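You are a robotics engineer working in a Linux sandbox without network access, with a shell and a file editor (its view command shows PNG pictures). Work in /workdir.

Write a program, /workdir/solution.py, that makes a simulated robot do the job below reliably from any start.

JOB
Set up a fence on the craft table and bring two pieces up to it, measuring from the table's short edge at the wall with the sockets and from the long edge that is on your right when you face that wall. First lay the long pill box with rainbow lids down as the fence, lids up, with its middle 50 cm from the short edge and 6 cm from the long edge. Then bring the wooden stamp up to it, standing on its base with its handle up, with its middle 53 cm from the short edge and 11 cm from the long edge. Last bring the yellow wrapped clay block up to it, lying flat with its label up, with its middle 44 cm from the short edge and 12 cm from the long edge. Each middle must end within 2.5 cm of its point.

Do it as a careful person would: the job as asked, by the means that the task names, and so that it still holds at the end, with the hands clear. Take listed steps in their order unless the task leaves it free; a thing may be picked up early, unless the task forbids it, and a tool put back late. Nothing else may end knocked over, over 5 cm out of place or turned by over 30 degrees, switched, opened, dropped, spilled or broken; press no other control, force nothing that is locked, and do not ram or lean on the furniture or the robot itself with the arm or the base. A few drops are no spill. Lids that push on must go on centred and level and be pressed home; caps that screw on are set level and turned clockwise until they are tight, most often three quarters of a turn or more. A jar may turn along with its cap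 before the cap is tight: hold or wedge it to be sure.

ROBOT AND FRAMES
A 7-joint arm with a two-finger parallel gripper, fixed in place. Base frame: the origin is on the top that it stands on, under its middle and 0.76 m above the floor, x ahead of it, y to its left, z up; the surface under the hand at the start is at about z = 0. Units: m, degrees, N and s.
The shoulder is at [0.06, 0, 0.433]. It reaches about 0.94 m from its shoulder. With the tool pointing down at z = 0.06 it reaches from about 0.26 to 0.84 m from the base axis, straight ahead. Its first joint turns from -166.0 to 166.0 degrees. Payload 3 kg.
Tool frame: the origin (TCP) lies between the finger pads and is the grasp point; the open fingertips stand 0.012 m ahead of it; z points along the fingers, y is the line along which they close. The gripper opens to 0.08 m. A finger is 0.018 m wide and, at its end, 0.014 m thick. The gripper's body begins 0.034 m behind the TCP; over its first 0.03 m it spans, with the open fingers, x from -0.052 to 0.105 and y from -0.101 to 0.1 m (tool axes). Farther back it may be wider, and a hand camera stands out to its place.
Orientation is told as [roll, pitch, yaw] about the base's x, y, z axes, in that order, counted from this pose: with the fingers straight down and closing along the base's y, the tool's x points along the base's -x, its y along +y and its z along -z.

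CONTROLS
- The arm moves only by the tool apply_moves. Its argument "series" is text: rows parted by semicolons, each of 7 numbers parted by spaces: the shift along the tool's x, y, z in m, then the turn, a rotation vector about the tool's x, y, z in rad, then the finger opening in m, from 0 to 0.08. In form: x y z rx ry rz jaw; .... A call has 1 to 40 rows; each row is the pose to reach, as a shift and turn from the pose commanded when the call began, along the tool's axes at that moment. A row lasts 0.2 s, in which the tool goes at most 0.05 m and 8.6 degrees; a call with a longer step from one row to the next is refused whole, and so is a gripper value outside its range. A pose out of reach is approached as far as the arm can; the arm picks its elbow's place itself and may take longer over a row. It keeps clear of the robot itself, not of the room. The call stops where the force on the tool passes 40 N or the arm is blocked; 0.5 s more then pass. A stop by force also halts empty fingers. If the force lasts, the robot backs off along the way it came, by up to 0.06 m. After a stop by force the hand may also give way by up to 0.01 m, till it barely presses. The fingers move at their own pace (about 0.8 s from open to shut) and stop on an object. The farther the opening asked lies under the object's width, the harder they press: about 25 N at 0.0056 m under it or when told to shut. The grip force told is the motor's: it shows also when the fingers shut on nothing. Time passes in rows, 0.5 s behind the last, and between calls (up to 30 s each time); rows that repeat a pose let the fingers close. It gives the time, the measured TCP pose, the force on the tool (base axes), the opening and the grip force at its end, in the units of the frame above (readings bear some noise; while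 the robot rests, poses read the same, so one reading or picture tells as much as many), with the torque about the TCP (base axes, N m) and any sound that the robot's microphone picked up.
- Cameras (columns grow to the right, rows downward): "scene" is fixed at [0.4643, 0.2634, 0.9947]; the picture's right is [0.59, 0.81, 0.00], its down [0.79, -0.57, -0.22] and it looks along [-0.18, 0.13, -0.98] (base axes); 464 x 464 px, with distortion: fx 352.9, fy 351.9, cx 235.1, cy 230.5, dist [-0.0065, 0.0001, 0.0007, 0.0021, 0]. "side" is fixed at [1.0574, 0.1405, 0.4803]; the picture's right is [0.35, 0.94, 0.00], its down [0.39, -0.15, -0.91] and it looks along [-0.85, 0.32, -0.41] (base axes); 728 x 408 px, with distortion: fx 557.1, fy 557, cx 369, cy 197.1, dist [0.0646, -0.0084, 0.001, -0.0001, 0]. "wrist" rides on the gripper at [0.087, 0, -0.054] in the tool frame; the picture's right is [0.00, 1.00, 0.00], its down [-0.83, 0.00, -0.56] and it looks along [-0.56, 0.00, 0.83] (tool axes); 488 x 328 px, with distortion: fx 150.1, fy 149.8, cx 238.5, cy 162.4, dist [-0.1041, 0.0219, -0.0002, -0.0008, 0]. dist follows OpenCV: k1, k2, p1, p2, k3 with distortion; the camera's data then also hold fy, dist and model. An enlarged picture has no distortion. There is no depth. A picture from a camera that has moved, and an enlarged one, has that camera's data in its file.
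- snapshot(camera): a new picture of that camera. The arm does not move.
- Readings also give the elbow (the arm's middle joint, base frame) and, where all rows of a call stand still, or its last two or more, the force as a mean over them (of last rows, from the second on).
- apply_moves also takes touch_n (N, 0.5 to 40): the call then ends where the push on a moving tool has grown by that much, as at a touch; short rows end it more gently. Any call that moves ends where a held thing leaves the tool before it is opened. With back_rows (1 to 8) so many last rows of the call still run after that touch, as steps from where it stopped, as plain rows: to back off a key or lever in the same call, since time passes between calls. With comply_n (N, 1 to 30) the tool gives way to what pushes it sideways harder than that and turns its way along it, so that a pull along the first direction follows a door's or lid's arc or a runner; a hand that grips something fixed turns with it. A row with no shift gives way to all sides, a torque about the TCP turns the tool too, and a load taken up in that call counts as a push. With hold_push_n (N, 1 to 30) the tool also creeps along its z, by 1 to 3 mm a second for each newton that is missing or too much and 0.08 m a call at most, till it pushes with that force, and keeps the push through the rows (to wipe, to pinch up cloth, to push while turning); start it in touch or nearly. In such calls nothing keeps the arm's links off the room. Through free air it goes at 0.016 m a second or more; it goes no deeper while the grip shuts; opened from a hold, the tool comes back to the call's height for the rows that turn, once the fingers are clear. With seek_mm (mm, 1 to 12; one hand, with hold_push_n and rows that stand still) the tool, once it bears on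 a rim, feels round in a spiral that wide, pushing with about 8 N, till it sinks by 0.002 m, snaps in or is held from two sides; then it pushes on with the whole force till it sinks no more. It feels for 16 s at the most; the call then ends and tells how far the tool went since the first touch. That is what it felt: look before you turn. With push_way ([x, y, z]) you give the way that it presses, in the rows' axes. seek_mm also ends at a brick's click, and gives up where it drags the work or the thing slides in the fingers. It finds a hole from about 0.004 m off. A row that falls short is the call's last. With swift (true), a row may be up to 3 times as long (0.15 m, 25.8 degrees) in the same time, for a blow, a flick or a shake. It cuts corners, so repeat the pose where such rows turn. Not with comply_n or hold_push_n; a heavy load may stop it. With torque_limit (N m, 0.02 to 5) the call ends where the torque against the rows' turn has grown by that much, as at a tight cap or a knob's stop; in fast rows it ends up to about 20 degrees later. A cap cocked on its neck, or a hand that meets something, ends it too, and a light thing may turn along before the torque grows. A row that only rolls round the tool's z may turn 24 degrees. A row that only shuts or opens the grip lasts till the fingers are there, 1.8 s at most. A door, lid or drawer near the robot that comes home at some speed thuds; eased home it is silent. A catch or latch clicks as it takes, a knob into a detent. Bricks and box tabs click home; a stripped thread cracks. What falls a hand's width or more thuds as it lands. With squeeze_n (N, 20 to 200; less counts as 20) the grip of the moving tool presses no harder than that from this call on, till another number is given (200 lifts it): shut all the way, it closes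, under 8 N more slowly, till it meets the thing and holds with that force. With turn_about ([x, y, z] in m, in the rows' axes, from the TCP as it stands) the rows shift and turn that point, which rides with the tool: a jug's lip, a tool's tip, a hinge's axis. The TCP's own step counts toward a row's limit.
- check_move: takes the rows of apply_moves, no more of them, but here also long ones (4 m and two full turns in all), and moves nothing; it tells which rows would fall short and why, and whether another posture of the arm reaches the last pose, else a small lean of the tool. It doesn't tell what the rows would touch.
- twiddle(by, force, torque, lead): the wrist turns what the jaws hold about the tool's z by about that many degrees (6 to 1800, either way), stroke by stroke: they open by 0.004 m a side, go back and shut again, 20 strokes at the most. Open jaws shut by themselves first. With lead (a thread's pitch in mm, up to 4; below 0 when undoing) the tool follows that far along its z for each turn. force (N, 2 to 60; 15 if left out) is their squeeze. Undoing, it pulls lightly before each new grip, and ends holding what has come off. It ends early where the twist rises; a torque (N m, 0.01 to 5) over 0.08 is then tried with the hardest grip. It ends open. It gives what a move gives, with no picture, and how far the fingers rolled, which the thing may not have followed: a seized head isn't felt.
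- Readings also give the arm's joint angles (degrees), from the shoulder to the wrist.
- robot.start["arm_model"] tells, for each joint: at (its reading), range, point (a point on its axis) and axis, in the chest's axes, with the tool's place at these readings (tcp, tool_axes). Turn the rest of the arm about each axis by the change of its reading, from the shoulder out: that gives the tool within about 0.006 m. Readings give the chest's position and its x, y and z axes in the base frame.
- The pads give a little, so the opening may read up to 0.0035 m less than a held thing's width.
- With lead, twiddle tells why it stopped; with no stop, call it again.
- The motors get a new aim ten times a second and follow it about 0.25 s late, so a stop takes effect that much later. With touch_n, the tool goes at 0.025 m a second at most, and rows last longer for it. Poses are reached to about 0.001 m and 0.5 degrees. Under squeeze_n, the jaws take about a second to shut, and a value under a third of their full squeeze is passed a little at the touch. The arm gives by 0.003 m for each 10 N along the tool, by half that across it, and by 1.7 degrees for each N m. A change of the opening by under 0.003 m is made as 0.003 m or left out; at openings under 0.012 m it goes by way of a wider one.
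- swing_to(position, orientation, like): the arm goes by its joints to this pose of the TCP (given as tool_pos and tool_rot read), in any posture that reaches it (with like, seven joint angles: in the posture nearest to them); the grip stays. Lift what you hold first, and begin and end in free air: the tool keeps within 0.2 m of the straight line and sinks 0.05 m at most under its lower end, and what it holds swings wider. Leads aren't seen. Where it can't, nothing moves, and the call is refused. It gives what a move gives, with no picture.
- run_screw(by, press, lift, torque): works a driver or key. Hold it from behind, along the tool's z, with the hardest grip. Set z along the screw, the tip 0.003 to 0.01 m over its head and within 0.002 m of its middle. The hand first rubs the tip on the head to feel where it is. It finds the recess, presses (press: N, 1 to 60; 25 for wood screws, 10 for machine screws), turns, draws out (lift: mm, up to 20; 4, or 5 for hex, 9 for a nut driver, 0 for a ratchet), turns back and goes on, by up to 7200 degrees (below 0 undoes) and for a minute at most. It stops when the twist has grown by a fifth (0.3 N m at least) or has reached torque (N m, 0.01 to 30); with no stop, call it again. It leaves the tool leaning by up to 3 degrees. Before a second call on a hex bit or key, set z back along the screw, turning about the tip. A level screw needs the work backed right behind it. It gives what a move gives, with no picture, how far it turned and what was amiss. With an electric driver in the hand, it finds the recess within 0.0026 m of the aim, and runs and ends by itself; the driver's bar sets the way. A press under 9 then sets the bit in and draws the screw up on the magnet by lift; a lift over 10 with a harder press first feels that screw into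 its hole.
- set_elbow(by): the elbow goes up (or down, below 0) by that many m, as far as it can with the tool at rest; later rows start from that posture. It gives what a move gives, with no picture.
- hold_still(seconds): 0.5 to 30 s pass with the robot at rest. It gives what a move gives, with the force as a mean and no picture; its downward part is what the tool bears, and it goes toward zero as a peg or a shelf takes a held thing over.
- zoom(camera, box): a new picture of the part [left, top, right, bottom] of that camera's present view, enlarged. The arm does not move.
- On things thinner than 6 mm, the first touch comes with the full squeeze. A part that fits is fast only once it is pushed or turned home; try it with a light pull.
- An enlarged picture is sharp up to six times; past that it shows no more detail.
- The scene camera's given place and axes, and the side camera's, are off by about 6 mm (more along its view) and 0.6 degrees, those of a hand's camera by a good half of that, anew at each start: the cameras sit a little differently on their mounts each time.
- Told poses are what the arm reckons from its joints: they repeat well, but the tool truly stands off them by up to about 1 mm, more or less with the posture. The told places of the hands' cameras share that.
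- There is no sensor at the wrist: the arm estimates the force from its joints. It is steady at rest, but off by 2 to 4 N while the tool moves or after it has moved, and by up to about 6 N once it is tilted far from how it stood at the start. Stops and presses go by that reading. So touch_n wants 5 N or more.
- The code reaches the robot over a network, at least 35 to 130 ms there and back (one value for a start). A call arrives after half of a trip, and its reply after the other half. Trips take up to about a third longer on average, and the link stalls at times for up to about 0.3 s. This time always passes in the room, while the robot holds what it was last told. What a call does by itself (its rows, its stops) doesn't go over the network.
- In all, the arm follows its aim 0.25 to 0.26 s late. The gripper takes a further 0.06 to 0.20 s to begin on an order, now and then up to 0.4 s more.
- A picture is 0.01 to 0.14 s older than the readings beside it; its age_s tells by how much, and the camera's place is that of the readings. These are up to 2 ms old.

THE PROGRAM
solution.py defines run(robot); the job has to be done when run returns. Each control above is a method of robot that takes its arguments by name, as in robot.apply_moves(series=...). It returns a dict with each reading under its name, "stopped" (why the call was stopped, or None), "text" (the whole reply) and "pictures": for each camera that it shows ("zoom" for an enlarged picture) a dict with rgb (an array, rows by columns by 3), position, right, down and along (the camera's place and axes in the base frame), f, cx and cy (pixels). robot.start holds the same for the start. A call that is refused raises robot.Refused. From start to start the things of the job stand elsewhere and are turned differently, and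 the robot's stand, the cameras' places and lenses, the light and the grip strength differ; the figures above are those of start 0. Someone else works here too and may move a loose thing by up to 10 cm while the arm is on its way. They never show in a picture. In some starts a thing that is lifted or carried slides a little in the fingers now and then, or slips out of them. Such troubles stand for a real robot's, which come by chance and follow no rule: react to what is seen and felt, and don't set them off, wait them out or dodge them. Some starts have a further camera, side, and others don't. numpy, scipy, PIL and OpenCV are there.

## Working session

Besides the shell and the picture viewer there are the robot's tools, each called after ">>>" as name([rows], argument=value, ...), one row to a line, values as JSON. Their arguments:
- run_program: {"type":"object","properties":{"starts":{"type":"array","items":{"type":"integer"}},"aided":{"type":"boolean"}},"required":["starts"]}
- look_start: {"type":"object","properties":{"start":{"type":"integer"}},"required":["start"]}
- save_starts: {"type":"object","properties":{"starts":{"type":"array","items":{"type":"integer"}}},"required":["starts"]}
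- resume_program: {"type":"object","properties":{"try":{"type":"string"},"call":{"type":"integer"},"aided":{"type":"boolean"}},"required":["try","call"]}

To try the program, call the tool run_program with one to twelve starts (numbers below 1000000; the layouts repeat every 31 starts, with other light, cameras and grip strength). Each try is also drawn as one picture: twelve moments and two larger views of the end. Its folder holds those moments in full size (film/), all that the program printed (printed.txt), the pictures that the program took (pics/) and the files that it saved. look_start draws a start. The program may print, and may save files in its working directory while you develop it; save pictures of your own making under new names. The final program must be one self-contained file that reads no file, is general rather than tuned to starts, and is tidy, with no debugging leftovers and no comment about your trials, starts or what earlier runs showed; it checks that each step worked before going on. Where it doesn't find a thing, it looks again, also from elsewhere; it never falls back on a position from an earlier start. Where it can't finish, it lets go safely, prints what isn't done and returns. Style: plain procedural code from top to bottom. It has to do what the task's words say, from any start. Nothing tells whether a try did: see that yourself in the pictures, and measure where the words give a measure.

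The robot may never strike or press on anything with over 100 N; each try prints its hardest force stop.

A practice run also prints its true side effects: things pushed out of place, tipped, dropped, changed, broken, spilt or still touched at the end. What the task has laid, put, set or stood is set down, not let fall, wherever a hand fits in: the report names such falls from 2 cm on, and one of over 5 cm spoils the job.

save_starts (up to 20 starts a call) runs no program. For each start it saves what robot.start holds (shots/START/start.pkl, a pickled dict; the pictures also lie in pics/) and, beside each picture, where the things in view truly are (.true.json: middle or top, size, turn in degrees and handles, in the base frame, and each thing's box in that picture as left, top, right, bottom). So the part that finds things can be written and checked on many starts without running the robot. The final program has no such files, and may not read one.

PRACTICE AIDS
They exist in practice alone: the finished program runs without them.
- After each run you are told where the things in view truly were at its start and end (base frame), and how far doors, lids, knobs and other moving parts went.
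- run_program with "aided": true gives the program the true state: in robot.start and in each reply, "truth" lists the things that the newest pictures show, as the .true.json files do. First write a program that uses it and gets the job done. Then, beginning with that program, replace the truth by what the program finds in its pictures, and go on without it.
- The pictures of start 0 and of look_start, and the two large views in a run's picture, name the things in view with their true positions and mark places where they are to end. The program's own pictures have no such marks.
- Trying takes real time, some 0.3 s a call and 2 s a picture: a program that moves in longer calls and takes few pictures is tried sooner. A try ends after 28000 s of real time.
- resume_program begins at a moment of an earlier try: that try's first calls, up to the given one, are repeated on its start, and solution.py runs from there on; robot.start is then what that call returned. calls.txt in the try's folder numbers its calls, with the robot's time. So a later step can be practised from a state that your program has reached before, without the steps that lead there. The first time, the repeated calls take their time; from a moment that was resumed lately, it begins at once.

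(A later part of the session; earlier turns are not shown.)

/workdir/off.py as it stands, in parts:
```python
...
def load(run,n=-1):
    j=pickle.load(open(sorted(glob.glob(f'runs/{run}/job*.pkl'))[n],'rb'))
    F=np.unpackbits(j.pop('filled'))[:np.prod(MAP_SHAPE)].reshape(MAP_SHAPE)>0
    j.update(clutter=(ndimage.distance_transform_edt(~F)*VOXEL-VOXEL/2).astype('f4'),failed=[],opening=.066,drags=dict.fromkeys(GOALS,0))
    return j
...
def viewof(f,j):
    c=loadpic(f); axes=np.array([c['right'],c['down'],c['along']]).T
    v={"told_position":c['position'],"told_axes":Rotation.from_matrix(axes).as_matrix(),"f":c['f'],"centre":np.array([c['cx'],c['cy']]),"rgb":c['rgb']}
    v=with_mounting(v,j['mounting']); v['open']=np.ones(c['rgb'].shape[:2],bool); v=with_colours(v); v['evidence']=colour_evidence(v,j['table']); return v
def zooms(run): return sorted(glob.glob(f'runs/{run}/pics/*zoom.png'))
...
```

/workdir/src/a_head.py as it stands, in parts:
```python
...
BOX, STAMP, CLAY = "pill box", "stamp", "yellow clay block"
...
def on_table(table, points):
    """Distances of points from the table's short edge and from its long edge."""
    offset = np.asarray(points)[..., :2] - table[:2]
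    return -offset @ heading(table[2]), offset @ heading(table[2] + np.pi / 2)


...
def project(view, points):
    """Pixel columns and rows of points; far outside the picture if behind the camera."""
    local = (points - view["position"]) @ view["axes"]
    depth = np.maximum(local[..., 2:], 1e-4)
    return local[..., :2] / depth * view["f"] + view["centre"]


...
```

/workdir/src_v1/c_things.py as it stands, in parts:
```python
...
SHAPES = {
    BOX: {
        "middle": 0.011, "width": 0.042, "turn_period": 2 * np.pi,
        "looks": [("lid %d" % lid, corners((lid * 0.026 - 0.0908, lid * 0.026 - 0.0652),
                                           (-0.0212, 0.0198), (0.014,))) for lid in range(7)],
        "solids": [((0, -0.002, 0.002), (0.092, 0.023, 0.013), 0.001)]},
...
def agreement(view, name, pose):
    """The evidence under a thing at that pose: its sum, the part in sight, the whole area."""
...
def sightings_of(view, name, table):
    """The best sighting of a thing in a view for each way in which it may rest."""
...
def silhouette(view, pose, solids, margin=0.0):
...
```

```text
truly, at the end (base frame, m): pill box middle [0.695, -0.072, 0.011], turned 3.0 degrees; craft table top [0.35, 0.24, 0.0], turned 0.0 degrees; rubber stamp middle [0.669, -0.022, 0.039], turned -1.0 degrees; wrapped clay block middle [0.762, -0.009, 0.008], turned 0.0 degrees; tuesday lid middle [0.643, -0.076, 0.024], turned to -0.0 degrees (shut 0.0, open 125.0); wednesday lid middle [0.669, -0.074, 0.024], turned to -0.0 degrees (shut 0.0, open 125.0); monday lid middle [0.617, -0.077, 0.024], turned to -0.0 degrees (shut 0.0, open 125.0); thursday lid middle [0.695, -0.073, 0.024], turned to -0.0 degrees (shut 0.0, open 125.0); friday lid middle [0.721, -0.072, 0.024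], turned to -0.0 degrees (shut 0.0, open 125.0); saturday lid middle [0.747, -0.07, 0.024], turned to -0.0 degrees (shut 0.0, open 125.0); sunday lid middle [0.773, -0.069, 0.024], turned to -0.0 degrees (shut 0.0, open 125.0); glass eye middle [0.667, 0.212, 0.006], turned 40.0 degrees; glass eye middle [0.62, 0.217, 0.006], turned 0.0 degrees; glass eye middle [0.611, 0.237, 0.006], turned 80.0 degrees; glass eye middle [0.665, 0.243, 0.006], turned 120.0 degrees; finished eye tray middle [0.64, 0.255, 0.005], turned 0.0 degrees
truly, parts that move: sunday lid turns from 0 (shut) to 125 (open) degrees: -0 at the start, -0 to -0 on the way, -0 at the end; saturday lid turns from 0 (shut) to 125 (open) degrees: -0 at the start, -0 to -0 on the way, -0 at the end; friday lid turns from 0 (shut) to 125 (open) degrees: -0 at the start, -0 to 3 on the way, -0 at the end; thursday lid turns from 0 (shut) to 125 (open) degrees: -0 at the start, -0 to 0.1 on the way, -0 at the end; wednesday lid turns from 0 (shut) to 125 (open) degrees: -0 at the start, -0 to -0 on the way, -0 at the end; tuesday lid turns from 0 (shut) to 125 (open) degrees: -0 at the start, -0 to -0 on the way, -0 at the end; mixer switch turns from -12 (shut) to 12 (open) degrees: -12 at the start, -12 to -12 on the way, -12 at the end; mixer cup slides from 0 (shut) to 4 (open) mm: -0 at the start, -0 to -0 on the way, -0 at the end
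 untwisted [-25.6, -0.4, 34.2, 144.5, 0.7, 36.1, -46.4] None
yellow F c11 from 0.317 0.079 off0.005 pit25 yaw 175>75 op 0.08 to 0.440 0.124 lift 0.025 3
 close yellow z 0.057 fit -1.00 sight 0.48 [-35.  -47.8   0.   41.9   0. ]
The yellow clay block is not under the fingers.
The yellow clay block is no longer where it was.
 after yellow [0.2898 0.1431] [83.  0.] t 127.8
yellow F c17 from 0.290 0.143 off0.015 pit37 yaw 173>90 op 0.08 to 0.440 0.120 lift 0.025 3
The pill box is 0.5 cm from its point.
The stamp is 0.4 cm from its point.
The yellow clay block is 0.1 cm from its point.

start 46: the program ran to its end; ended at 160 s after 115 calls; force stops 0; side effects: none; picture: runs/022_start46/film.png
truly, at the start (base frame, m): pill box middle [0.281, 0.279, 0.011], turned 45.0 degrees; craft table top [0.042, 0.311, 0.0], turned 45.0 degrees; rubber stamp middle [0.581, 0.626, 0.039], turned 135.0 degrees; wrapped clay block middle [0.52, 0.573, 0.008], turned -40.0 degrees; sunday lid middle [0.337, 0.334, 0.024], turned to -0.0 degrees (shut 0.0, open 125.0); saturday lid middle [0.318, 0.315, 0.024], turned to -0.0 degrees (shut 0.0, open 125.0); friday lid middle [0.3, 0.297, 0.024], turned to -0.0 degrees (shut 0.0, open 125.0); thursday lid middle [0.281, 0.279, 0.024], turned to -0.0 degrees (shut 0.0, open 125.0); wednesday lid middle [0.263, 0.26, 0.024], turned to -0.0 degrees (shut 0.0, open 125.0); tuesday lid middle [0.245, 0.242, 0.024], turned to -0.0 degrees (shut 0.0, open 125.0); monday lid middle [0.226, 0.223, 0.024], turned to -0.0 degrees (shut 0.0, open 125.0); wrapped clay block middle [0.177, 0.361, 0.008], turned 45.0 degrees; glass eye middle [0.25, 0.486, 0.006], turned 45.0 degrees; glass eye middle [0.286, 0.516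, 0.006], turned 85.0 degrees; glass eye middle [0.229, 0.494, 0.006], turned 125.0 degrees; glass eye middle [0.264, 0.536, 0.006], turned 165.0 degrees
truly, at the end (base frame, m): pill box middle [0.508, 0.334, 0.011], turned 45.0 degrees; craft table top [0.042, 0.311, 0.0], turned 45.0 degrees; rubber stamp middle [0.446, 0.351, 0.039], turned 45.0 degrees; wrapped clay block middle [0.502, 0.428, 0.008], turned -150.0 degrees; tuesday lid middle [0.472, 0.297, 0.024], turned to -0.0 degrees (shut 0.0, open 125.0); wednesday lid middle [0.49, 0.315, 0.024], turned to -0.0 degrees (shut 0.0, open 125.0); monday lid middle [0.454, 0.278, 0.024], turned to -0.0 degrees (shut 0.0, open 125.0); thursday lid middle [0.509, 0.334, 0.024], turned to -0.0 degrees (shut 0.0, open 125.0); friday lid middle [0.527, 0.352, 0.024], turned to -0.0 degrees (shut 0.0, open 125.0); saturday lid middle [0.545, 0.371, 0.024], turned to -0.0 degrees (shut 0.0, open 125.0); sunday lid middle [0.563, 0.389, 0.024], turned to -0.0 degrees (shut 0.0, open 125.0); glass eye middle [0.286, 0.516, 0.006], turned 85.0 degrees; glass eye middle [0.25, 0.486, 0.006], turned 45.0 degrees; glass eye middle [0.229, 0.494, 0.006], turned 125.0 degrees; wrapped clay block middle [0.177, 0.361, 0.008], turned 45.0 degrees; glass eye middle [0.264, 0.536, 0.006], turned 165.0 degrees
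truly, parts that move: sunday lid turns from 0 (shut) to 125 (open) degrees: -0 at the start, -0 to -0 on the way, -0 at the end; saturday lid turns from 0 (shut) to 125 (open) degrees: -0 at the start, -0 to -0 on the way, -0 at the end; friday lid turns from 0 (shut) to 125 (open) degrees: -0 at the start, -0 to -0 on the way, -0 at the end; thursday lid turns from 0 (shut) to 125 (open) degrees: -0 at the start, -0 to -0 on the way, -0 at the end; wednesday lid turns from 0 (shut) to 125 (open) degrees: -0 at the start, -0 to -0 on the way, -0 at the end; tuesday lid turns from 0 (shut) to 125 (open) degrees: -0 at the start, -0 to -0 on the way, -0 at the end; monday lid turns from 0 (shut) to 125 (open) degrees: -0 at the start, -0 to -0 on the way, -0 at the end; mixer switch turns from -12 (shut) to 12 (open) degrees: -12 at the start, -12 to -12 on the way, -12 at the end
 close yellow z 0.056 fit -1.00 sight 1.00 [ 46.5 -52.5   0.    1.    0. ]
The yellow clay block is not under the fingers.
The yellow clay block is no longer where it was.
 after yellow [0.3239 0.2831] [96.  0.] t 125.3
The pill box is 0.3 cm from its point.
The stamp is 0.3 cm from its point.
The yellow clay block is 0.5 cm from its point.

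start 48: the program ran to its end; ended at 132 s after 93 calls; force stops 0; side effects: none; picture: runs/022_start48/film.png
truly, at the start (base frame, m): pill box middle [0.356, 0.202, 0.011], turned 45.0 degrees; craft table top [-0.028, 0.311, 0.0], turned 45.0 degrees; rubber stamp middle [0.478, 0.619, 0.039], turned 135.0 degrees; wrapped clay block middle [0.286, 0.607, 0.008], turned -77.0 degrees; glass eye middle [0.158, 0.494, 0.006], turned 125.0 degrees; glass eye middle [0.141, 0.526, 0.006], turned -155.0 degrees; glass eye middle [0.179, 0.486, 0.006], turned 45.0 degrees; glass eye middle [0.167, 0.544, 0.006], turned -115.0 degrees; glass eye middle [0.13, 0.546, 0.006], turned -75.0 degrees; finished eye tray middle [0.166, 0.527, 0.005], turned 45.0 degrees; glass eye middle [0.193, 0.536, 0.006], turned 165.0 degrees; glass eye middle [0.215, 0.516, 0.006], turned 85.0 degrees; glass eye middle [0.146, 0.57, 0.006], turned -35.0 degrees; dial middle [0.226, 0.665, 0.048], turned to 0.0 degrees (shut 0.0, open 355.0); clay offcut middle [0.057, 0.573, 0.002], turned 65.0 degrees; wrapped clay block middle [0.115, 0.369, 0.008], turned 45.0 degrees
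truly, at the end (base frame, m): pill box middle [0.439, 0.335, 0.011], turned 45.0 degrees; craft table top [-0.028, 0.311, 0.0], turned 45.0 degrees; rubber stamp middle [0.377, 0.352, 0.039], turned 47.0 degrees; wrapped clay block middle [0.433, 0.425, 0.008], turned 30.0 degrees; tuesday lid middle [0.403, 0.298, 0.024], turned to -0.0 degrees (shut 0.0, open 125.0); wednesday lid middle [0.421, 0.316, 0.024], turned to -0.0 degrees (shut 0.0, open 125.0); monday lid middle [0.384, 0.279, 0.024], turned to -0.0 degrees (shut 0.0, open 125.0); thursday lid middle [0.439, 0.335, 0.024], turned to -0.0 degrees (shut 0.0, open 125.0); friday lid middle [0.458, 0.353, 0.024], turned to -0.0 degrees (shut 0.0, open 125.0); saturday lid middle [0.476, 0.372, 0.024], turned to -0.0 degrees (shut 0.0, open 125.0); sunday lid middle [0.494, 0.39, 0.024], turned to -0.0 degrees (shut 0.0, open 125.0); glass eye middle [0.215, 0.516, 0.006], turned 85.0 degrees; glass eye middle [0.179, 0.486, 0.006], turned 45.0 degrees; wrapped clay block middle [0.115, 0.369, 0.008], turned 45.0 degrees; glass eye middle [0.158, 0.494, 0.006], turned 125.0 degrees; glass eye middle [0.193, 0.536, 0.006], turned 165.0 degrees
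truly, parts that move: dial turns from 0 (shut) to 355 (open) degrees: 0 at the start, 0 to 0 on the way, 0 at the end; sunday lid turns from 0 (shut) to 125 (open) degrees: -0 at the start, -0 to -0 on the way, -0 at the end; saturday lid turns from 0 (shut) to 125 (open) degrees: -0 at the start, -0 to -0 on the way, -0 at the end; friday lid turns from 0 (shut) to 125 (open) degrees: -0 at the start, -0 to -0 on the way, -0 at the end; thursday lid turns from 0 (shut) to 125 (open) degrees: -0 at the start, -0 to -0 on the way, -0 at the end; wednesday lid turns from 0 (shut) to 125 (open) degrees: -0 at the start, -0 to -0 on the way, -0 at the end; tuesday lid turns from 0 (shut) to 125 (open) degrees: -0 at the start, -0 to -0 on the way, -0 at the end; monday lid turns from 0 (shut) to 125 (open) degrees: -0 at the start, -0 to -0 on the way, -0 at the end
yellow F c10 from 0.418 0.357 off0.010 pit15 yaw -33>75 op 0.08 to 0.440 0.124 lift 0.025 3
The pill box is 0.2 cm from its point.
The stamp is 0.4 cm from its point.
The yellow clay block is 0.5 cm from its point.

start 50: the program ran to its end; ended at 235 s after 164 calls; force stops 0; side effects: none; picture: runs/022_start50/film.png
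truly, at the start (base frame, m): pill box middle [0.127, 0.398, 0.011], turned 45.0 degrees; craft table top [0.042, 0.311, 0.0], turned 45.0 degrees; rubber stamp middle [0.356, 0.134, 0.039], turned 135.0 degrees; wrapped clay block middle [0.571, 0.48, 0.008], turned 163.0 degrees
truly, at the end (base frame, m): pill box middle [0.509, 0.334, 0.011], turned 45.0 degrees; craft table top [0.042, 0.311, 0.0], turned 45.0 degrees; rubber stamp middle [0.356, 0.134, 0.039], turned 135.0 degrees; wrapped clay block middle [0.571, 0.48, 0.008], turned 163.0 degrees; monday lid middle [0.455, 0.278, 0.024], turned to -0.0 degrees (shut 0.0, open 125.0); tuesday lid middle [0.473, 0.296, 0.024], turned to -0.0 degrees (shut 0.0, open 125.0); wednesday lid middle [0.491, 0.315, 0.024], turned to -0.0 degrees (shut 0.0, open 125.0); thursday lid middle [0.51, 0.333, 0.024], turned to -0.0 degrees (shut 0.0, open 125.0); friday lid middle [0.528, 0.352, 0.024], turned to -0.0 degrees (shut 0.0, open 125.0); saturday lid middle [0.546, 0.37, 0.024], turned to -0.0 degrees (shut 0.0, open 125.0); wrapped clay block middle [0.079, 0.262, 0.008], turned 45.0 degrees; sunday lid middle [0.565, 0.388, 0.024], turned to -0.0 degrees (shut 0.0, open 125.0); glass eye middle [0.25, 0.486, 0.006], turned 45.0 degrees; glass eye middle [0.229, 0.494, 0.006], turned 125.0 degrees; glass eye middle [0.286, 0.516, 0.006], turned 85.0 degrees; finished eye tray middle [0.237, 0.527, 0.005], turned 45.0 degrees
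truly, parts that move: sunday lid turns from 0 (shut) to 125 (open) degrees: -0 at the start, -0 to -0 on the way, -0 at the end; saturday lid turns from 0 (shut) to 125 (open) degrees: -0 at the start, -0 to -0 on the way, -0 at the end; friday lid turns from 0 (shut) to 125 (open) degrees: -0 at the start, -0 to -0 on the way, -0 at the end; thursday lid turns from 0 (shut) to 125 (open) degrees: -0 at the start, -0 to -0 on the way, -0 at the end; wednesday lid turns from 0 (shut) to 125 (open) degrees: -0 at the start, -0 to -0 on the way, -0 at the end; tuesday lid turns from 0 (shut) to 125 (open) degrees: -0 at the start, -0 to -0 on the way, -0 at the end; mixer switch turns from -12 (shut) to 12 (open) degrees: -12 at the start, -12 to -12 on the way, -12 at the end; mixer cup slides from 0 (shut) to 4 (open) mm: -0 at the start, -0 to -0 on the way, -0 at the end
pill b F c10 from 0.724 0.372 off-0.070 pit-8 yaw -179>-180 op 0.074 to 0.500 0.056 lift 0.025 3
 close stamp z 0.100 fit 0.85 sight 0.89 [  4.    0.    0.  -70.8   0. ]
The stamp is not under the fingers.
 after stamp [0.7474 0.021 ] [10.  0.] t 119.5
 close stamp z 0.099 fit 0.55 sight 0.98 [-22.5  -5.5   0.  -31.9   0. ]
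The stamp is not under the fingers.
 after stamp [0.7528 0.026 ] [-27.   0.] t 162.9
Stopped: no safe way was found to move the stamp.
The pill box is 0.5 cm from its point.
Not done: the stamp is not in its place.
Not done: the yellow clay block is not in its place.

start 62: the program ran to its end; ended at 162 s after 94 calls; force stops 0; side effects: none; picture: runs/022_start62/film.png
truly, at the start (base frame, m): pill box middle [0.229, 0.257, 0.011], turned 45.0 degrees; craft table top [0.149, 0.488, 0.0], turned 45.0 degrees; rubber stamp middle [0.279, 0.52, 0.039], turned 135.0 degrees; wrapped clay block middle [0.445, 0.595, 0.008], turned 146.0 degrees; sunday lid middle [0.285, 0.312, 0.024], turned to -0.0 degrees (shut 0.0, open 125.0); saturday lid middle [0.267, 0.293, 0.024], turned to -0.0 degrees (shut 0.0, open 125.0); friday lid middle [0.248, 0.275, 0.024], turned to -0.0 degrees (shut 0.0, open 125.0); thursday lid middle [0.23, 0.257, 0.024], turned to -0.0 degrees (shut 0.0, open 125.0); wednesday lid middle [0.211, 0.238, 0.024], turned to -0.0 degrees (shut 0.0, open 125.0); tuesday lid middle [0.193, 0.22, 0.024], turned to -0.0 degrees (shut 0.0, open 125.0); monday lid middle [0.175, 0.202, 0.024], turned to -0.0 degrees (shut 0.0, open 125.0)
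truly, at the end (base frame, m): pill box middle [0.612, 0.509, 0.011], turned 45.0 degrees; craft table top [0.149, 0.488, 0.0], turned 45.0 degrees; rubber stamp middle [0.551, 0.525, 0.039], turned 48.0 degrees; wrapped clay block middle [0.603, 0.604, 0.008], turned -150.0 degrees; tuesday lid middle [0.576, 0.472, 0.024], turned to -0.0 degrees (shut 0.0, open 125.0); wednesday lid middle [0.594, 0.49, 0.024], turned to -0.0 degrees (shut 0.0, open 125.0); monday lid middle [0.558, 0.453, 0.024], turned to -0.0 degrees (shut 0.0, open 125.0); thursday lid middle [0.613, 0.508, 0.024], turned to -0.0 degrees (shut 0.0, open 125.0); friday lid middle [0.631, 0.527, 0.024], turned to -0.0 degrees (shut 0.0, open 125.0); saturday lid middle [0.649, 0.545, 0.024], turned to -0.0 degrees (shut 0.0, open 125.0); sunday lid middle [0.668, 0.564, 0.024], turned to -0.0 degrees (shut 0.0, open 125.0); glass eye middle [0.392, 0.692, 0.006], turned 85.0 degrees; glass eye middle [0.356, 0.662, 0.006], turned 45.0 degrees; glass eye middle [0.335, 0.67, 0.006], turned 125.0 degrees; glass eye middle [0.37, 0.712, 0.006], turned 165.0 degrees; finished eye tray middle [0.343, 0.703, 0.005], turned 45.0 degrees
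truly, parts that move: sunday lid turns from 0 (shut) to 125 (open) degrees: -0 at the start, -0 to -0 on the way, -0 at the end; saturday lid turns from 0 (shut) to 125 (open) degrees: -0 at the start, -0 to -0 on the way, -0 at the end; friday lid turns from 0 (shut) to 125 (open) degrees: -0 at the start, -0 to -0 on the way, -0 at the end; thursday lid turns from 0 (shut) to 125 (open) degrees: -0 at the start, -0 to -0 on the way, -0 at the end; wednesday lid turns from 0 (shut) to 125 (open) degrees: -0 at the start, -0 to -0 on the way, -0 at the end; tuesday lid turns from 0 (shut) to 125 (open) degrees: -0 at the start, -0 to -0 on the way, -0 at the end; monday lid turns from 0 (shut) to 125 (open) degrees: -0 at the start, -0 to -0 on the way, -0 at the end; dial turns from 0 (shut) to 355 (open) degrees: 0 at the start, 0 to 0 on the way, 0 at the end
 untwisted [13.1, -0.8, 40.8, 144.9, 0.5, 35.4, -46.6] None
 close stamp z 0.060 fit 0.74 sight 1.00 [-0.5  2.5  0.   3.   0. ]
yellow F c15 from 0.557 0.236 off0.005 pit15 yaw 101>165 op 0.08 to 0.440 0.129 lift 0.040 3
The pill box is 0.3 cm from its point.
The stamp is 0.2 cm from its point.
The yellow clay block is 1.0 cm from its point.

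start 80: the program ran to its end; ended at 180 s after 108 calls; force stops 0; side effects: none; picture: runs/022_start80/film.png
truly, at the start (base frame, m): pill box middle [0.27, -0.065, 0.011], turned 0.0 degrees; craft table top [0.3, 0.19, 0.0], turned 0.0 degrees; rubber stamp middle [0.698, 0.03, 0.039], turned 90.0 degrees; wrapped clay block middle [0.763, 0.154, 0.008], turned -86.0 degrees; sunday lid middle [0.348, -0.066, 0.024], turned to -0.0 degrees (shut 0.0, open 125.0); saturday lid middle [0.322, -0.066, 0.024], turned to -0.0 degrees (shut 0.0, open 125.0); friday lid middle [0.296, -0.066, 0.024], turned to -0.0 degrees (shut 0.0, open 125.0); thursday lid middle [0.27, -0.066, 0.024], turned to -0.0 degrees (shut 0.0, open 125.0); glass eye middle [0.57, 0.167, 0.006], turned 0.0 degrees; wednesday lid middle [0.244, -0.066, 0.024], turned to -0.0 degrees (shut 0.0, open 125.0); wrapped clay block middle [0.4, 0.186, 0.008], turned 0.0 degrees; glass eye middle [0.561, 0.187, 0.006], turned 80.0 degrees; glass eye middle [0.617, 0.162, 0.006], turned 40.0 degrees; tuesday lid middle [0.218, -0.066, 0.024], turned to -0.0 degrees (shut 0.0, open 125.0); glass eye middle [0.615, 0.193, 0.006], turned 120.0 degrees; finished eye tray middle [0.59, 0.205, 0.005], turned 0.0 degrees
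truly, at the end (base frame, m): pill box middle [0.647, -0.124, 0.011], turned 0.0 degrees; craft table top [0.3, 0.19, 0.0], turned 0.0 degrees; rubber stamp middle [0.613, -0.07, 0.039], turned -1.0 degrees; wrapped clay block middle [0.707, -0.063, 0.008], turned 90.0 degrees; tuesday lid middle [0.595, -0.125, 0.024], turned to -0.0 degrees (shut 0.0, open 125.0); wednesday lid middle [0.621, -0.125, 0.024], turned to -0.0 degrees (shut 0.0, open 125.0); monday lid middle [0.569, -0.125, 0.024], turned to -0.0 degrees (shut 0.0, open 125.0); thursday lid middle [0.647, -0.125, 0.024], turned to -0.0 degrees (shut 0.0, open 125.0); friday lid middle [0.673, -0.125, 0.024], turned to -0.0 degrees (shut 0.0, open 125.0); saturday lid middle [0.699, -0.125, 0.024], turned to -0.0 degrees (shut 0.0, open 125.0); sunday lid middle [0.725, -0.125, 0.024], turned to -0.0 degrees (shut 0.0, open 125.0); glass eye middle [0.617, 0.162, 0.006], turned 40.0 degrees; glass eye middle [0.57, 0.167, 0.006], turned 0.0 degrees; glass eye middle [0.561, 0.187, 0.006], turned 80.0 degrees; glass eye middle [0.615, 0.193, 0.006], turned 120.0 degrees; finished eye tray middle [0.59, 0.205, 0.005], turned 0.0 degrees
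truly, parts that move: sunday lid turns from 0 (shut) to 125 (open) degrees: -0 at the start, -0 to -0 on the way, -0 at the end; saturday lid turns from 0 (shut) to 125 (open) degrees: -0 at the start, -0 to -0 on the way, -0 at the end; friday lid turns from 0 (shut) to 125 (open) degrees: -0 at the start, -0 to -0 on the way, -0 at the end; thursday lid turns from 0 (shut) to 125 (open) degrees: -0 at the start, -0 to 0.1 on the way, -0 at the end; wednesday lid turns from 0 (shut) to 125 (open) degrees: -0 at the start, -0 to -0 on the way, -0 at the end; tuesday lid turns from 0 (shut) to 125 (open) degrees: -0 at the start, -0 to -0 on the way, -0 at the end; mixer switch turns from -12 (shut) to 12 (open) degrees: -12 at the start, -12 to -12 on the way, -12 at the end; mixer cup slides from 0 (shut) to 4 (open) mm: -0 at the start, -0 to -0 on the way, -0 at the end
yellow F c139 from 0.384 0.332 off0.020 pit8 yaw 4>75 op 0.08 to 0.440 0.120 lift 0.040 3
yellow F c21 from 0.385 0.332 off0.020 pit37 yaw -86>90 op 0.08 to 0.440 0.120 lift 0.040 3
The pill box is 0.3 cm from its point.
The stamp is 0.4 cm from its point.
The yellow clay block is 0.4 cm from its point.
```

```bash
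cd /workdir && cut -c1-170 runs/022_start50/log.txt | sed -n '9,60p'; ls runs/022_start50/pics/*zoom.png | wc -l; cat mont.py | head -20; cat > q2.py <<'E'
from off import *
run='022_start50'; j=load(run,1); Z=zooms(run)
true=np.r_[0.356,0.134,0.039,np.radians(135),0]
ims=[]
for f in Z[1:]:
    v=viewof(f,j); p=project(v,true[:3]); 
    if not(20<p[0]<v['rgb'].shape[1]-20 and 20<p[1]<v['rgb'].shape[0]-20): continue
    d=(true[:3]-v['position'])@v['axes'][:,2]; r=int(max(.07*v['f']/d,20))
    im=cv2.getRectSubPix(v['rgb'],(2*r,2*r),tuple(map(float,p))); im=cv2.resize(im,(200,200),interpolation=cv2.INTER_CUBIC)
    cv2.putText(im,f.split('/')[-1][:3],(2,14),0,.5,(255,255,255),1); ims.append(im)
print(len(ims))
ims=ims[:18]; ims+= [np.zeros_like(ims[0])]*(-len(ims)%6)
cv2.imwrite('viz/q2.png',np.vstack([np.hstack(ims[i:i+6]) for i in range(0,len(ims),6)])[...,::-1])
E
python q2.py
```

```text
 carried True 0.0416 [ 0.556  0.383  0.041  3.93  -0.141]
 feel left 0.0002  [-0.1, -1.8, -3.1]
 feel left 0.0050 stopped in row 7: the force on the tool changed by as much as was aske [1.0, -0.2, -1.4]
 travel True [ 0.55  0.4   0.22 -0.64  0.  ] [-4.3, 61.9, 50.5, 94.7, -54.5, 60.5, -157.4]
 after pill b [0.5005 0.0548] [1. 0.] t 94.9
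stamp F c3 from 0.745 0.037 off0.000 pit-45 yaw -110>-90 op 0.07 to 0.533 0.110 lift 0.025 3
 travel True [ 0.38  0.08  0.11 -1.13  0.79] [26.6, 31.2, 13.6, 108.7, -10.5, 41.2, 83.1]
stamp F c2 from 0.751 0.023 off0.000 pit0 yaw 15>0 op 0.07 to 0.533 0.110 lift 0.025 3
 travel True [0.35 0.13 0.17 1.05 0.  ] [-34.8, 28.9, 30.8, 149.4, 41.6, 37.4, 20.3]
 feel left 0.0002  [0.3, -1.7, -1.5]
 close stamp z 0.100 fit 0.85 sight 0.89 [  4.    0.    0.  -70.8   0. ]
 after stamp [0.7474 0.021 ] [10.  0.] t 119.5
stamp F c3 from 0.747 0.021 off0.000 pit0 yaw -80>0 op 0.07 to 0.533 0.110 lift 0.025 3
 travel True [ 0.36  0.13  0.17 -0.61  0.  ] [-15.0, -10.2, 45.7, 169.4, 22.1, 19.0, -50.7]
stamp F c2 from 0.755 0.033 off0.000 pit0 yaw 172>158 op 0.07 to 0.533 0.110 lift 0.025 3
 travel True [0.34 0.14 0.17 3.8  0.  ] [-25.8, 5.0, 44.0, 167.5, -20.7, 9.7, 73.2]
stamp F c3 from 0.747 0.025 off0.000 pit0 yaw 83>0 op 0.07 to 0.533 0.110 lift 0.025 3
 travel True [0.35 0.14 0.17 2.23 0.  ] [-46.5, 6.7, 62.0, 168.5, -35.3, 9.8, -167.1]
stamp F c2 from 0.746 0.021 off0.000 pit0 yaw -11>0 op 0.07 to 0.533 0.110 lift 0.025 3
 travel True [0.36 0.13 0.17 0.59 0.  ] [-25.2, 4.6, 44.2, 167.9, -20.2, 9.6, -89.3]
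 feel left -0.0001  [-0.9, -1.5, -1.9]
 close stamp z 0.099 fit 0.55 sight 0.98 [-22.5  -5.5   0.  -31.9   0. ]
 after stamp [0.7528 0.026 ] [-27.   0.] t 162.9
stamp F c3 from 0.753 0.026 off0.000 pit0 yaw 63>0 op 0.07 to 0.533 0.110 lift 0.025 3
 travel True [0.35 0.13 0.17 1.88 0.  ] [-8.7, -8.6, 37.9, 169.0, 17.3, 18.3, -21.5]
stamp F c2 from 0.747 0.021 off0.000 pit0 yaw 153>-180 op 0.07 to 0.533 0.110 lift 0.025 3
 travel True [0.36 0.13 0.17 3.46 0.  ] [-8.7, 3.0, 29.9, 169.3, -12.9, 8.2, -74.0]
stamp F c3 from 0.747 0.025 off0.000 pit0 yaw 64>0 op 0.07 to 0.533 0.110 lift 0.025 3
 travel True [0.36 0.14 0.17 1.9  0.  ] [-28.1, 5.4, 45.8, 167.2, -22.7, 10.1, -158.3]
stamp F c2 from 0.747 0.021 off0.000 pit0 yaw 152>-180 op 0.07 to 0.533 0.110 lift 0.025 3
 travel True [0.36 0.13 0.17 3.44 0.  ] [-12.1, 3.7, 33.4, 168.5, -11.1, 8.4, -76.9]
stamp F c3 from 0.747 0.025 off0.000 pit0 yaw 60>0 op 0.07 to 0.533 0.110 lift 0.025 3
 travel True [0.36 0.14 0.17 1.83 0.  ] [-25.5, 5.2, 43.3, 167.4, -23.5, 9.7, -156.4]
stamp F c2 from 0.747 0.021 off0.000 pit0 yaw 152>-180 op 0.07 to 0.533 0.110 lift 0.025 3
 travel True [0.36 0.13 0.17 3.44 0.  ] [-9.5, 3.7, 30.6, 168.4, -12.2, 8.4, -71.8]
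stamp F c3 from 0.746 0.025 off0.000 pit0 yaw 62>0 op 0.07 to 0.533 0.110 lift 0.025 3
 travel True [0.36 0.14 0.17 1.87 0.  ] [-25.4, 5.0, 43.7, 167.6, -20.3, 9.5, -158.7]
stamp F c2 from 0.747 0.021 off0.000 pit0 yaw 159>-180 op 0.07 to 0.533 0.110 lift 0.025 3
 travel True [0.36 0.13 0.17 3.56 0.  ] [-8.7, 3.8, 29.7, 168.1, -13.9, 8.8, -72.3]
stamp F c3 from 0.746 0.025 off0.000 pit0 yaw 69>0 op 0.07 to 0.533 0.110 lift 0.025 3
 travel True [0.36 0.14 0.17 1.99 0.  ] [-25.6, 4.9, 43.8, 167.6, -21.6, 9.6, -164.5]
stamp F c2 from 0.747 0.021 off0.000 pit0 yaw 163>-180 op 0.07 to 0.533 0.110 lift 0.025 3
 travel True [0.36 0.13 0.17 3.63 0.  ] [-10.0, 3.8, 31.3, 168.1, -11.3, 9.0, -81.6]
37
import sys,cv2,numpy as np
def mont(ims,cols,out,labels=None):
    h=max(i.shape[0] for i in ims); w=max(i.shape[1] for i in ims)
    rows=(len(ims)+cols-1)//cols
    M=np.zeros((rows*h,cols*w,3),np.uint8)
    for k,i in enumerate(ims):
        i=i.copy()
        if i.ndim==2: i=cv2.cvtColor(i,cv2.COLOR_GRAY2BGR)
        if labels: cv2.putText(i,str(labels[k]),(3,16),0,0.5,(0,255,255),1)
        M[k//cols*h:k//cols*h+i.shape[0],k%cols*w:k%cols*w+i.shape[1]]=i
    cv2.imwrite(out,M)
if __name__=='__main__':
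    mont([cv2.imread(f) for f in sys.argv[3:]],int(sys.argv[2]),sys.argv[1],[f[-28:] for f in sys.argv[3:]])
25
```

View /workdir/viz/q2.png

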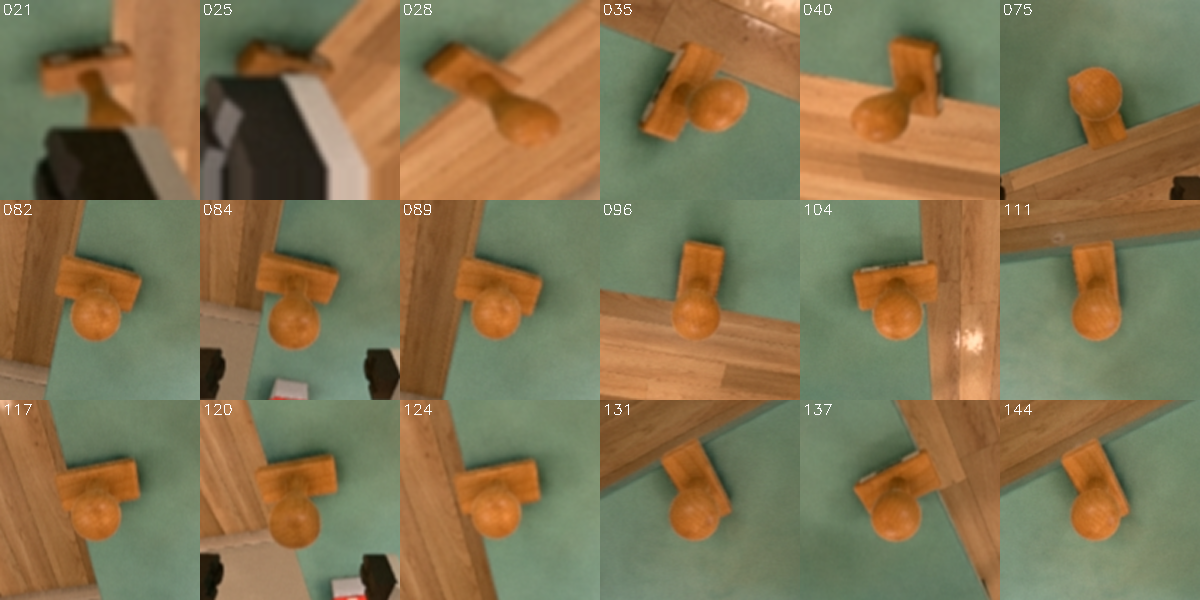

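```bash
cd /workdir && cat > q3.py <<'E'
from off import *
run='022_start50'; j=load(run,1); Z=zooms(run)
true=np.r_[0.356,0.134,0.039,np.radians(135),0]
rows=[]
for f in Z:
    if f.split('/')[-1][:3] not in ('075','082','084','096','111','120'): continue
    v=viewof(f,j); p=project(v,true[:3])
    h=cv2.cvtColor(v['rgb'].astype('f4')/255,cv2.COLOR_RGB2HSV)
    g=(h[...,0]>100)&(h[...,0]<210)
    print(f[-12:],'raw hue',np.percentile(h[...,0][g],[10,50,90]).round(),'rgb',np.median(v['rgb'][g],0),'bal',(np.median(v['smooth'][g],0)*255).round(),'teal',v['teal'][g].mean().round(2))
    m=silhouette(v,true,SHAPES[STAMP]['solids'][2:],-.005); print('   knob hue',np.percentile(v['hue'][m],[10,50,90]).round(),np.percentile(v['saturation'][m],[10,50,90]).round(2), 'true',np.round(agreement(v,STAMP,true)),[(np.round(on_table(j['table'],s['pose']),3),np.degrees(s['pose'][3:]-[j['table'][2],0]).round(),round(s['pixels'])) for s in sightings_of(v,STAMP,j['table'])])
    d=(true[:3]-v['position'])@v['axes'][:,2]; r=int(max(.07*v['f']/d,20))
    c=lambda im: cv2.resize(cv2.getRectSubPix(im,(2*r,2*r),tuple(map(float,p))),(200,200),interpolation=cv2.INTER_NEAREST)
    e=lambda k: np.dstack([((v['evidence'][k]+1)*127).astype('u1')]*3)
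    rows.append(np.vstack([c((v['smooth'].clip(0,1)*255).astype('u1')),c(e('wood'))]))
cv2.imwrite('viz/q2.png',np.hstack(rows)[...,::-1])
E
python q3.py
```

```text
075_zoom.png raw hue [108. 131. 153.] rgb [112. 135. 113.] bal [107. 134. 124.] teal 0.65
   knob hue [28. 29. 31.] [0.6  0.78 0.83] true [1795. 2608. 2608.] [(array([0.751, 0.023]), array([105.,   0.]), 1914), (array([0.75 , 0.033]), array([267.,  90.]), 1878)]
082_zoom.png raw hue [106. 123. 157.] rgb [102. 123.  99.] bal [ 97. 123. 110.] teal 0.79
   knob hue [27. 28. 31.] [0.62 0.71 0.76] true [1606. 2029. 2029.] [(array([0.748, 0.021]), array([7., 0.]), 1878), (array([0.739, 0.029]), array([-8., 90.]), 1584)]
084_zoom.png raw hue [106. 123. 156.] rgb [ 99. 120.  97.] bal [ 94. 120. 108.] teal 0.77
   knob hue [28. 29. 37.] [0.39 0.73 0.79] true [1572. 2078. 2078.] [(array([0.748, 0.02 ]), array([-7.,  0.]), 1844), (array([0.724, 0.034]), array([-1., 90.]), 1601)]
096_zoom.png raw hue [103. 120. 138.] rgb [112. 134. 107.] bal [103. 133. 127.] teal 0.9
   knob hue [27. 29. 31.] [0.58 0.71 0.79] true [1036. 1640. 2448.] [(array([0.755, 0.033]), array([105.,   0.]), 1261), (array([0.745, 0.012]), array([299.,  90.]), 1133)]
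111_zoom.png raw hue [107. 125. 154.] rgb [104. 128. 103.] bal [ 96. 127. 121.] teal 0.59
   knob hue [27. 29. 31.] [0.57 0.69 0.76] true [1695. 2455. 2455.] [(array([0.746, 0.021]), array([79.,  0.]), 1802), (array([0.744, 0.031]), array([263.,  90.]), 1692)]
120_zoom.png raw hue [103. 120. 143.] rgb [123. 146. 123.] bal [116. 146. 137.] teal 0.64
   knob hue [29. 30. 33.] [0.48 0.74 0.78] true [1128. 1801. 2131.] [(array([0.748, 0.019]), array([-6.,  0.]), 1484), (array([0.726, 0.021]), array([-10.,  90.]), 1456)]
```

View /workdir/viz/q2.png

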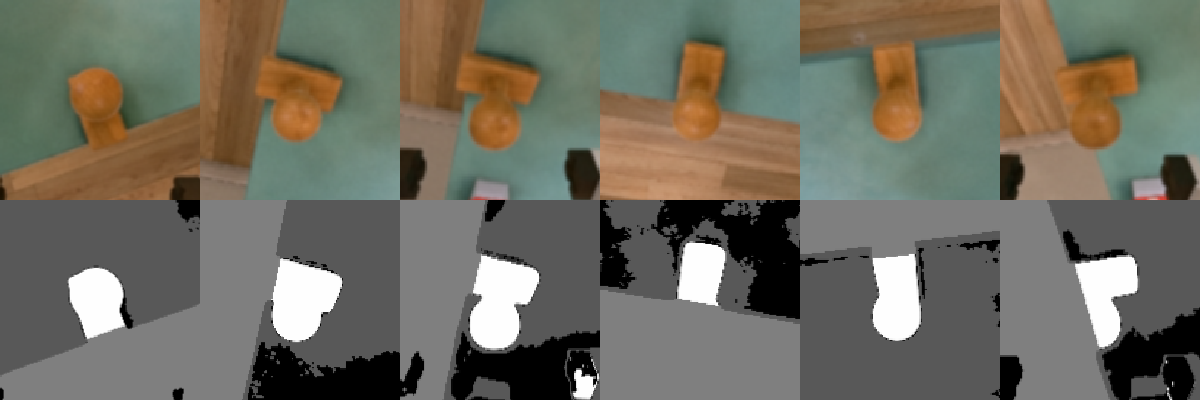

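>>> save_starts(starts=[50,81,112,143,174,205,124,125,126,127,128,129,130,131,132,133,134,135,136,137])

```text
shots/50: start.pkl, pics/000_scene.true.json, pics/000_wrist.true.json, pics/000_side.true.json
shots/81: start.pkl, pics/000_scene.true.json, pics/000_wrist.true.json, pics/000_side.true.json
shots/112: start.pkl, pics/000_scene.true.json, pics/000_wrist.true.json, pics/000_side.true.json
shots/143: start.pkl, pics/000_scene.true.json, pics/000_wrist.true.json, pics/000_side.true.json
shots/174: start.pkl, pics/000_scene.true.json, pics/000_wrist.true.json, pics/000_side.true.json
shots/205: start.pkl, pics/000_scene.true.json, pics/000_wrist.true.json, pics/000_side.true.json
shots/124: start.pkl, pics/000_scene.true.json, pics/000_wrist.true.json, pics/000_side.true.json
shots/125: start.pkl, pics/000_scene.true.json, pics/000_wrist.true.json, pics/000_side.true.json
shots/126: start.pkl, pics/000_scene.true.json, pics/000_wrist.true.json, pics/000_side.true.json
shots/127: start.pkl, pics/000_scene.true.json, pics/000_wrist.true.json, pics/000_side.true.json
shots/128: start.pkl, pics/000_scene.true.json, pics/000_wrist.true.json, pics/000_side.true.json
shots/129: start.pkl, pics/000_scene.true.json, pics/000_wrist.true.json, pics/000_side.true.json
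shots/130: start.pkl, pics/000_scene.true.json, pics/000_wrist.true.json, pics/000_side.true.json
shots/131: start.pkl, pics/000_scene.true.json, pics/000_wrist.true.json, pics/000_side.true.json
shots/132: start.pkl, pics/000_scene.true.json, pics/000_wrist.true.json, pics/000_side.true.json
shots/133: start.pkl, pics/000_scene.true.json, pics/000_wrist.true.json, pics/000_side.true.json
shots/134: start.pkl, pics/000_scene.true.json, pics/000_wrist.true.json, pics/000_side.true.json
shots/135: start.pkl, pics/000_scene.true.json, pics/000_wrist.true.json, pics/000_side.true.json
shots/136: start.pkl, pics/000_scene.true.json, pics/000_wrist.true.json, pics/000_side.true.json
shots/137: start.pkl, pics/000_scene.true.json, pics/000_wrist.true.json, pics/000_side.true.json
```

```bash
cd /workdir && ls shots | tr '\n' ' '; ls shots/50 shots/50/pics; cat dev.py | head -30
```

```text
0 1 10 11 112 12 124 125 126 127 128 129 13 130 131 132 133 134 135 136 137 14 143 15 16 17 174 18 19 2 205 3 4 5 50 6 7 8 81 9 shots/50:
pics
start.pkl

shots/50/pics:
000_scene.json
000_scene.png
000_scene.true.json
000_side.json
000_side.png
000_side.true.json
000_wrist.json
000_wrist.png
000_wrist.true.json
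import json,glob,pickle,numpy as np,cv2
from mont import mont
def start(s): return pickle.load(open(f'shots/{s}/start.pkl','rb'))
def truth(s):
    th=[]
    for f in glob.glob(f'shots/{s%31}/pics/*.true.json'):
        for t in json.load(open(f))['things']:
            if not any(t['name']==u['name'] and t.get('centre')==u.get('centre') for u in th): th.append(t)
    return th
def true_table(s):
    T=[t for t in truth(s) if t['name']=='craft table']
    if not T: return None
    T=T[0]; a=np.radians(T['yaw']); u=np.array([np.cos(a),np.sin(a)]); c=np.array(T['top'][:2])
    if u[0]<0: u=-u
    v=np.array([-u[1],u[0]])
    return c+u*.85-v*.37, np.arctan2(u[1],u[0])
def loadpic(f):
    c=json.load(open(f[:-4]+'.json')); c={k:(np.array(v) if isinstance(v,list) else v) for k,v in c.items()}
    c['rgb']=np.ascontiguousarray(cv2.imread(f)[...,::-1]); return c
def dproj(c,P):
    d=P-c['position']; z=np.maximum(d@c['along'],1e-3); x=d@c['right']/z; y=d@c['down']/z
    k=c.get('dist',np.zeros(5)); r=x*x+y*y; g=1+k[0]*r+k[1]*r*r
    return (c['cx']+c['f']*(x*g+2*k[2]*x*y+k[3]*(r+2*x*x))).astype('f4'),(c['cy']+c.get('fy',c['f'])*(y*g+2*k[3]*x*y+k[2]*(r+2*y*y))).astype('f4')
def ortho(c,O,ex,ey,x0,x1,y0,y1,res):
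    X,Y=np.meshgrid(np.arange(x0,x1,res),np.arange(y1,y0,-res))
    P=np.array(O)+X[...,None]*np.array(ex)+Y[...,None]*np.array(ey)
    return cv2.remap(np.ascontiguousarray(c['rgb'][...,::-1]),*dproj(c,P),1)
def grid(im,x0,x1,y0,y1,res,g):
    o=im.copy()
    for x in np.arange(np.ceil(x0/g),x1/g): cv2.line(o,(int((x*g-x0)/res),0),(int((x*g-x0)/res),9999),(0,0,255) if x%5==0 else (0,255,255),1)
```

>>> save_starts(starts=[155,156,157,158,159,160,161,162,163,164,165,166,167,168,169,170,171,172,173,138])

```text
shots/155: start.pkl, pics/000_scene.true.json, pics/000_wrist.true.json, pics/000_side.true.json
shots/156: start.pkl, pics/000_scene.true.json, pics/000_wrist.true.json, pics/000_side.true.json
shots/157: start.pkl, pics/000_scene.true.json, pics/000_wrist.true.json, pics/000_side.true.json
shots/158: start.pkl, pics/000_scene.true.json, pics/000_wrist.true.json, pics/000_side.true.json
shots/159: start.pkl, pics/000_scene.true.json, pics/000_wrist.true.json, pics/000_side.true.json
shots/160: start.pkl, pics/000_scene.true.json, pics/000_wrist.true.json, pics/000_side.true.json
shots/161: start.pkl, pics/000_scene.true.json, pics/000_wrist.true.json, pics/000_side.true.json
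shots/162: start.pkl, pics/000_scene.true.json, pics/000_wrist.true.json, pics/000_side.true.json
shots/163: start.pkl, pics/000_scene.true.json, pics/000_wrist.true.json, pics/000_side.true.json
shots/164: start.pkl, pics/000_scene.true.json, pics/000_wrist.true.json, pics/000_side.true.json
shots/165: start.pkl, pics/000_scene.true.json, pics/000_wrist.true.json, pics/000_side.true.json
shots/166: start.pkl, pics/000_scene.true.json, pics/000_wrist.true.json, pics/000_side.true.json
shots/167: start.pkl, pics/000_scene.true.json, pics/000_wrist.true.json, pics/000_side.true.json
shots/168: start.pkl, pics/000_scene.true.json, pics/000_wrist.true.json, pics/000_side.true.json
shots/169: start.pkl, pics/000_scene.true.json, pics/000_wrist.true.json, pics/000_side.true.json
shots/170: start.pkl, pics/000_scene.true.json, pics/000_wrist.true.json, pics/000_side.true.json
shots/171: start.pkl, pics/000_scene.true.json, pics/000_wrist.true.json, pics/000_side.true.json
shots/172: start.pkl, pics/000_scene.true.json, pics/000_wrist.true.json, pics/000_side.true.json
shots/173: start.pkl, pics/000_scene.true.json, pics/000_wrist.true.json, pics/000_side.true.json
shots/138: start.pkl, pics/000_scene.true.json, pics/000_wrist.true.json, pics/000_side.true.json
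```

>>> save_starts(starts=[186,187,188,189,190,191,192,193,194,195,196,197,198,199,200,201,202,203,204,139])

```text
shots/186: start.pkl, pics/000_scene.true.json, pics/000_wrist.true.json, pics/000_side.true.json
shots/187: start.pkl, pics/000_scene.true.json, pics/000_wrist.true.json, pics/000_side.true.json
shots/188: start.pkl, pics/000_scene.true.json, pics/000_wrist.true.json, pics/000_side.true.json
shots/189: start.pkl, pics/000_scene.true.json, pics/000_wrist.true.json, pics/000_side.true.json
shots/190: start.pkl, pics/000_scene.true.json, pics/000_wrist.true.json, pics/000_side.true.json
shots/191: start.pkl, pics/000_scene.true.json, pics/000_wrist.true.json, pics/000_side.true.json
shots/192: start.pkl, pics/000_scene.true.json, pics/000_wrist.true.json, pics/000_side.true.json
shots/193: start.pkl, pics/000_scene.true.json, pics/000_wrist.true.json, pics/000_side.true.json
shots/194: start.pkl, pics/000_scene.true.json, pics/000_wrist.true.json, pics/000_side.true.json
shots/195: start.pkl, pics/000_scene.true.json, pics/000_wrist.true.json, pics/000_side.true.json
shots/196: start.pkl, pics/000_scene.true.json, pics/000_wrist.true.json, pics/000_side.true.json
shots/197: start.pkl, pics/000_scene.true.json, pics/000_wrist.true.json, pics/000_side.true.json
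shots/198: start.pkl, pics/000_scene.true.json, pics/000_wrist.true.json, pics/000_side.true.json
shots/199: start.pkl, pics/000_scene.true.json, pics/000_wrist.true.json, pics/000_side.true.json
shots/200: start.pkl, pics/000_scene.true.json, pics/000_wrist.true.json, pics/000_side.true.json
shots/201: start.pkl, pics/000_scene.true.json, pics/000_wrist.true.json, pics/000_side.true.json
shots/202: start.pkl, pics/000_scene.true.json, pics/000_wrist.true.json, pics/000_side.true.json
shots/203: start.pkl, pics/000_scene.true.json, pics/000_wrist.true.json, pics/000_side.true.json
shots/204: start.pkl, pics/000_scene.true.json, pics/000_wrist.true.json, pics/000_side.true.json
shots/139: start.pkl, pics/000_scene.true.json, pics/000_wrist.true.json, pics/000_side.true.json
```

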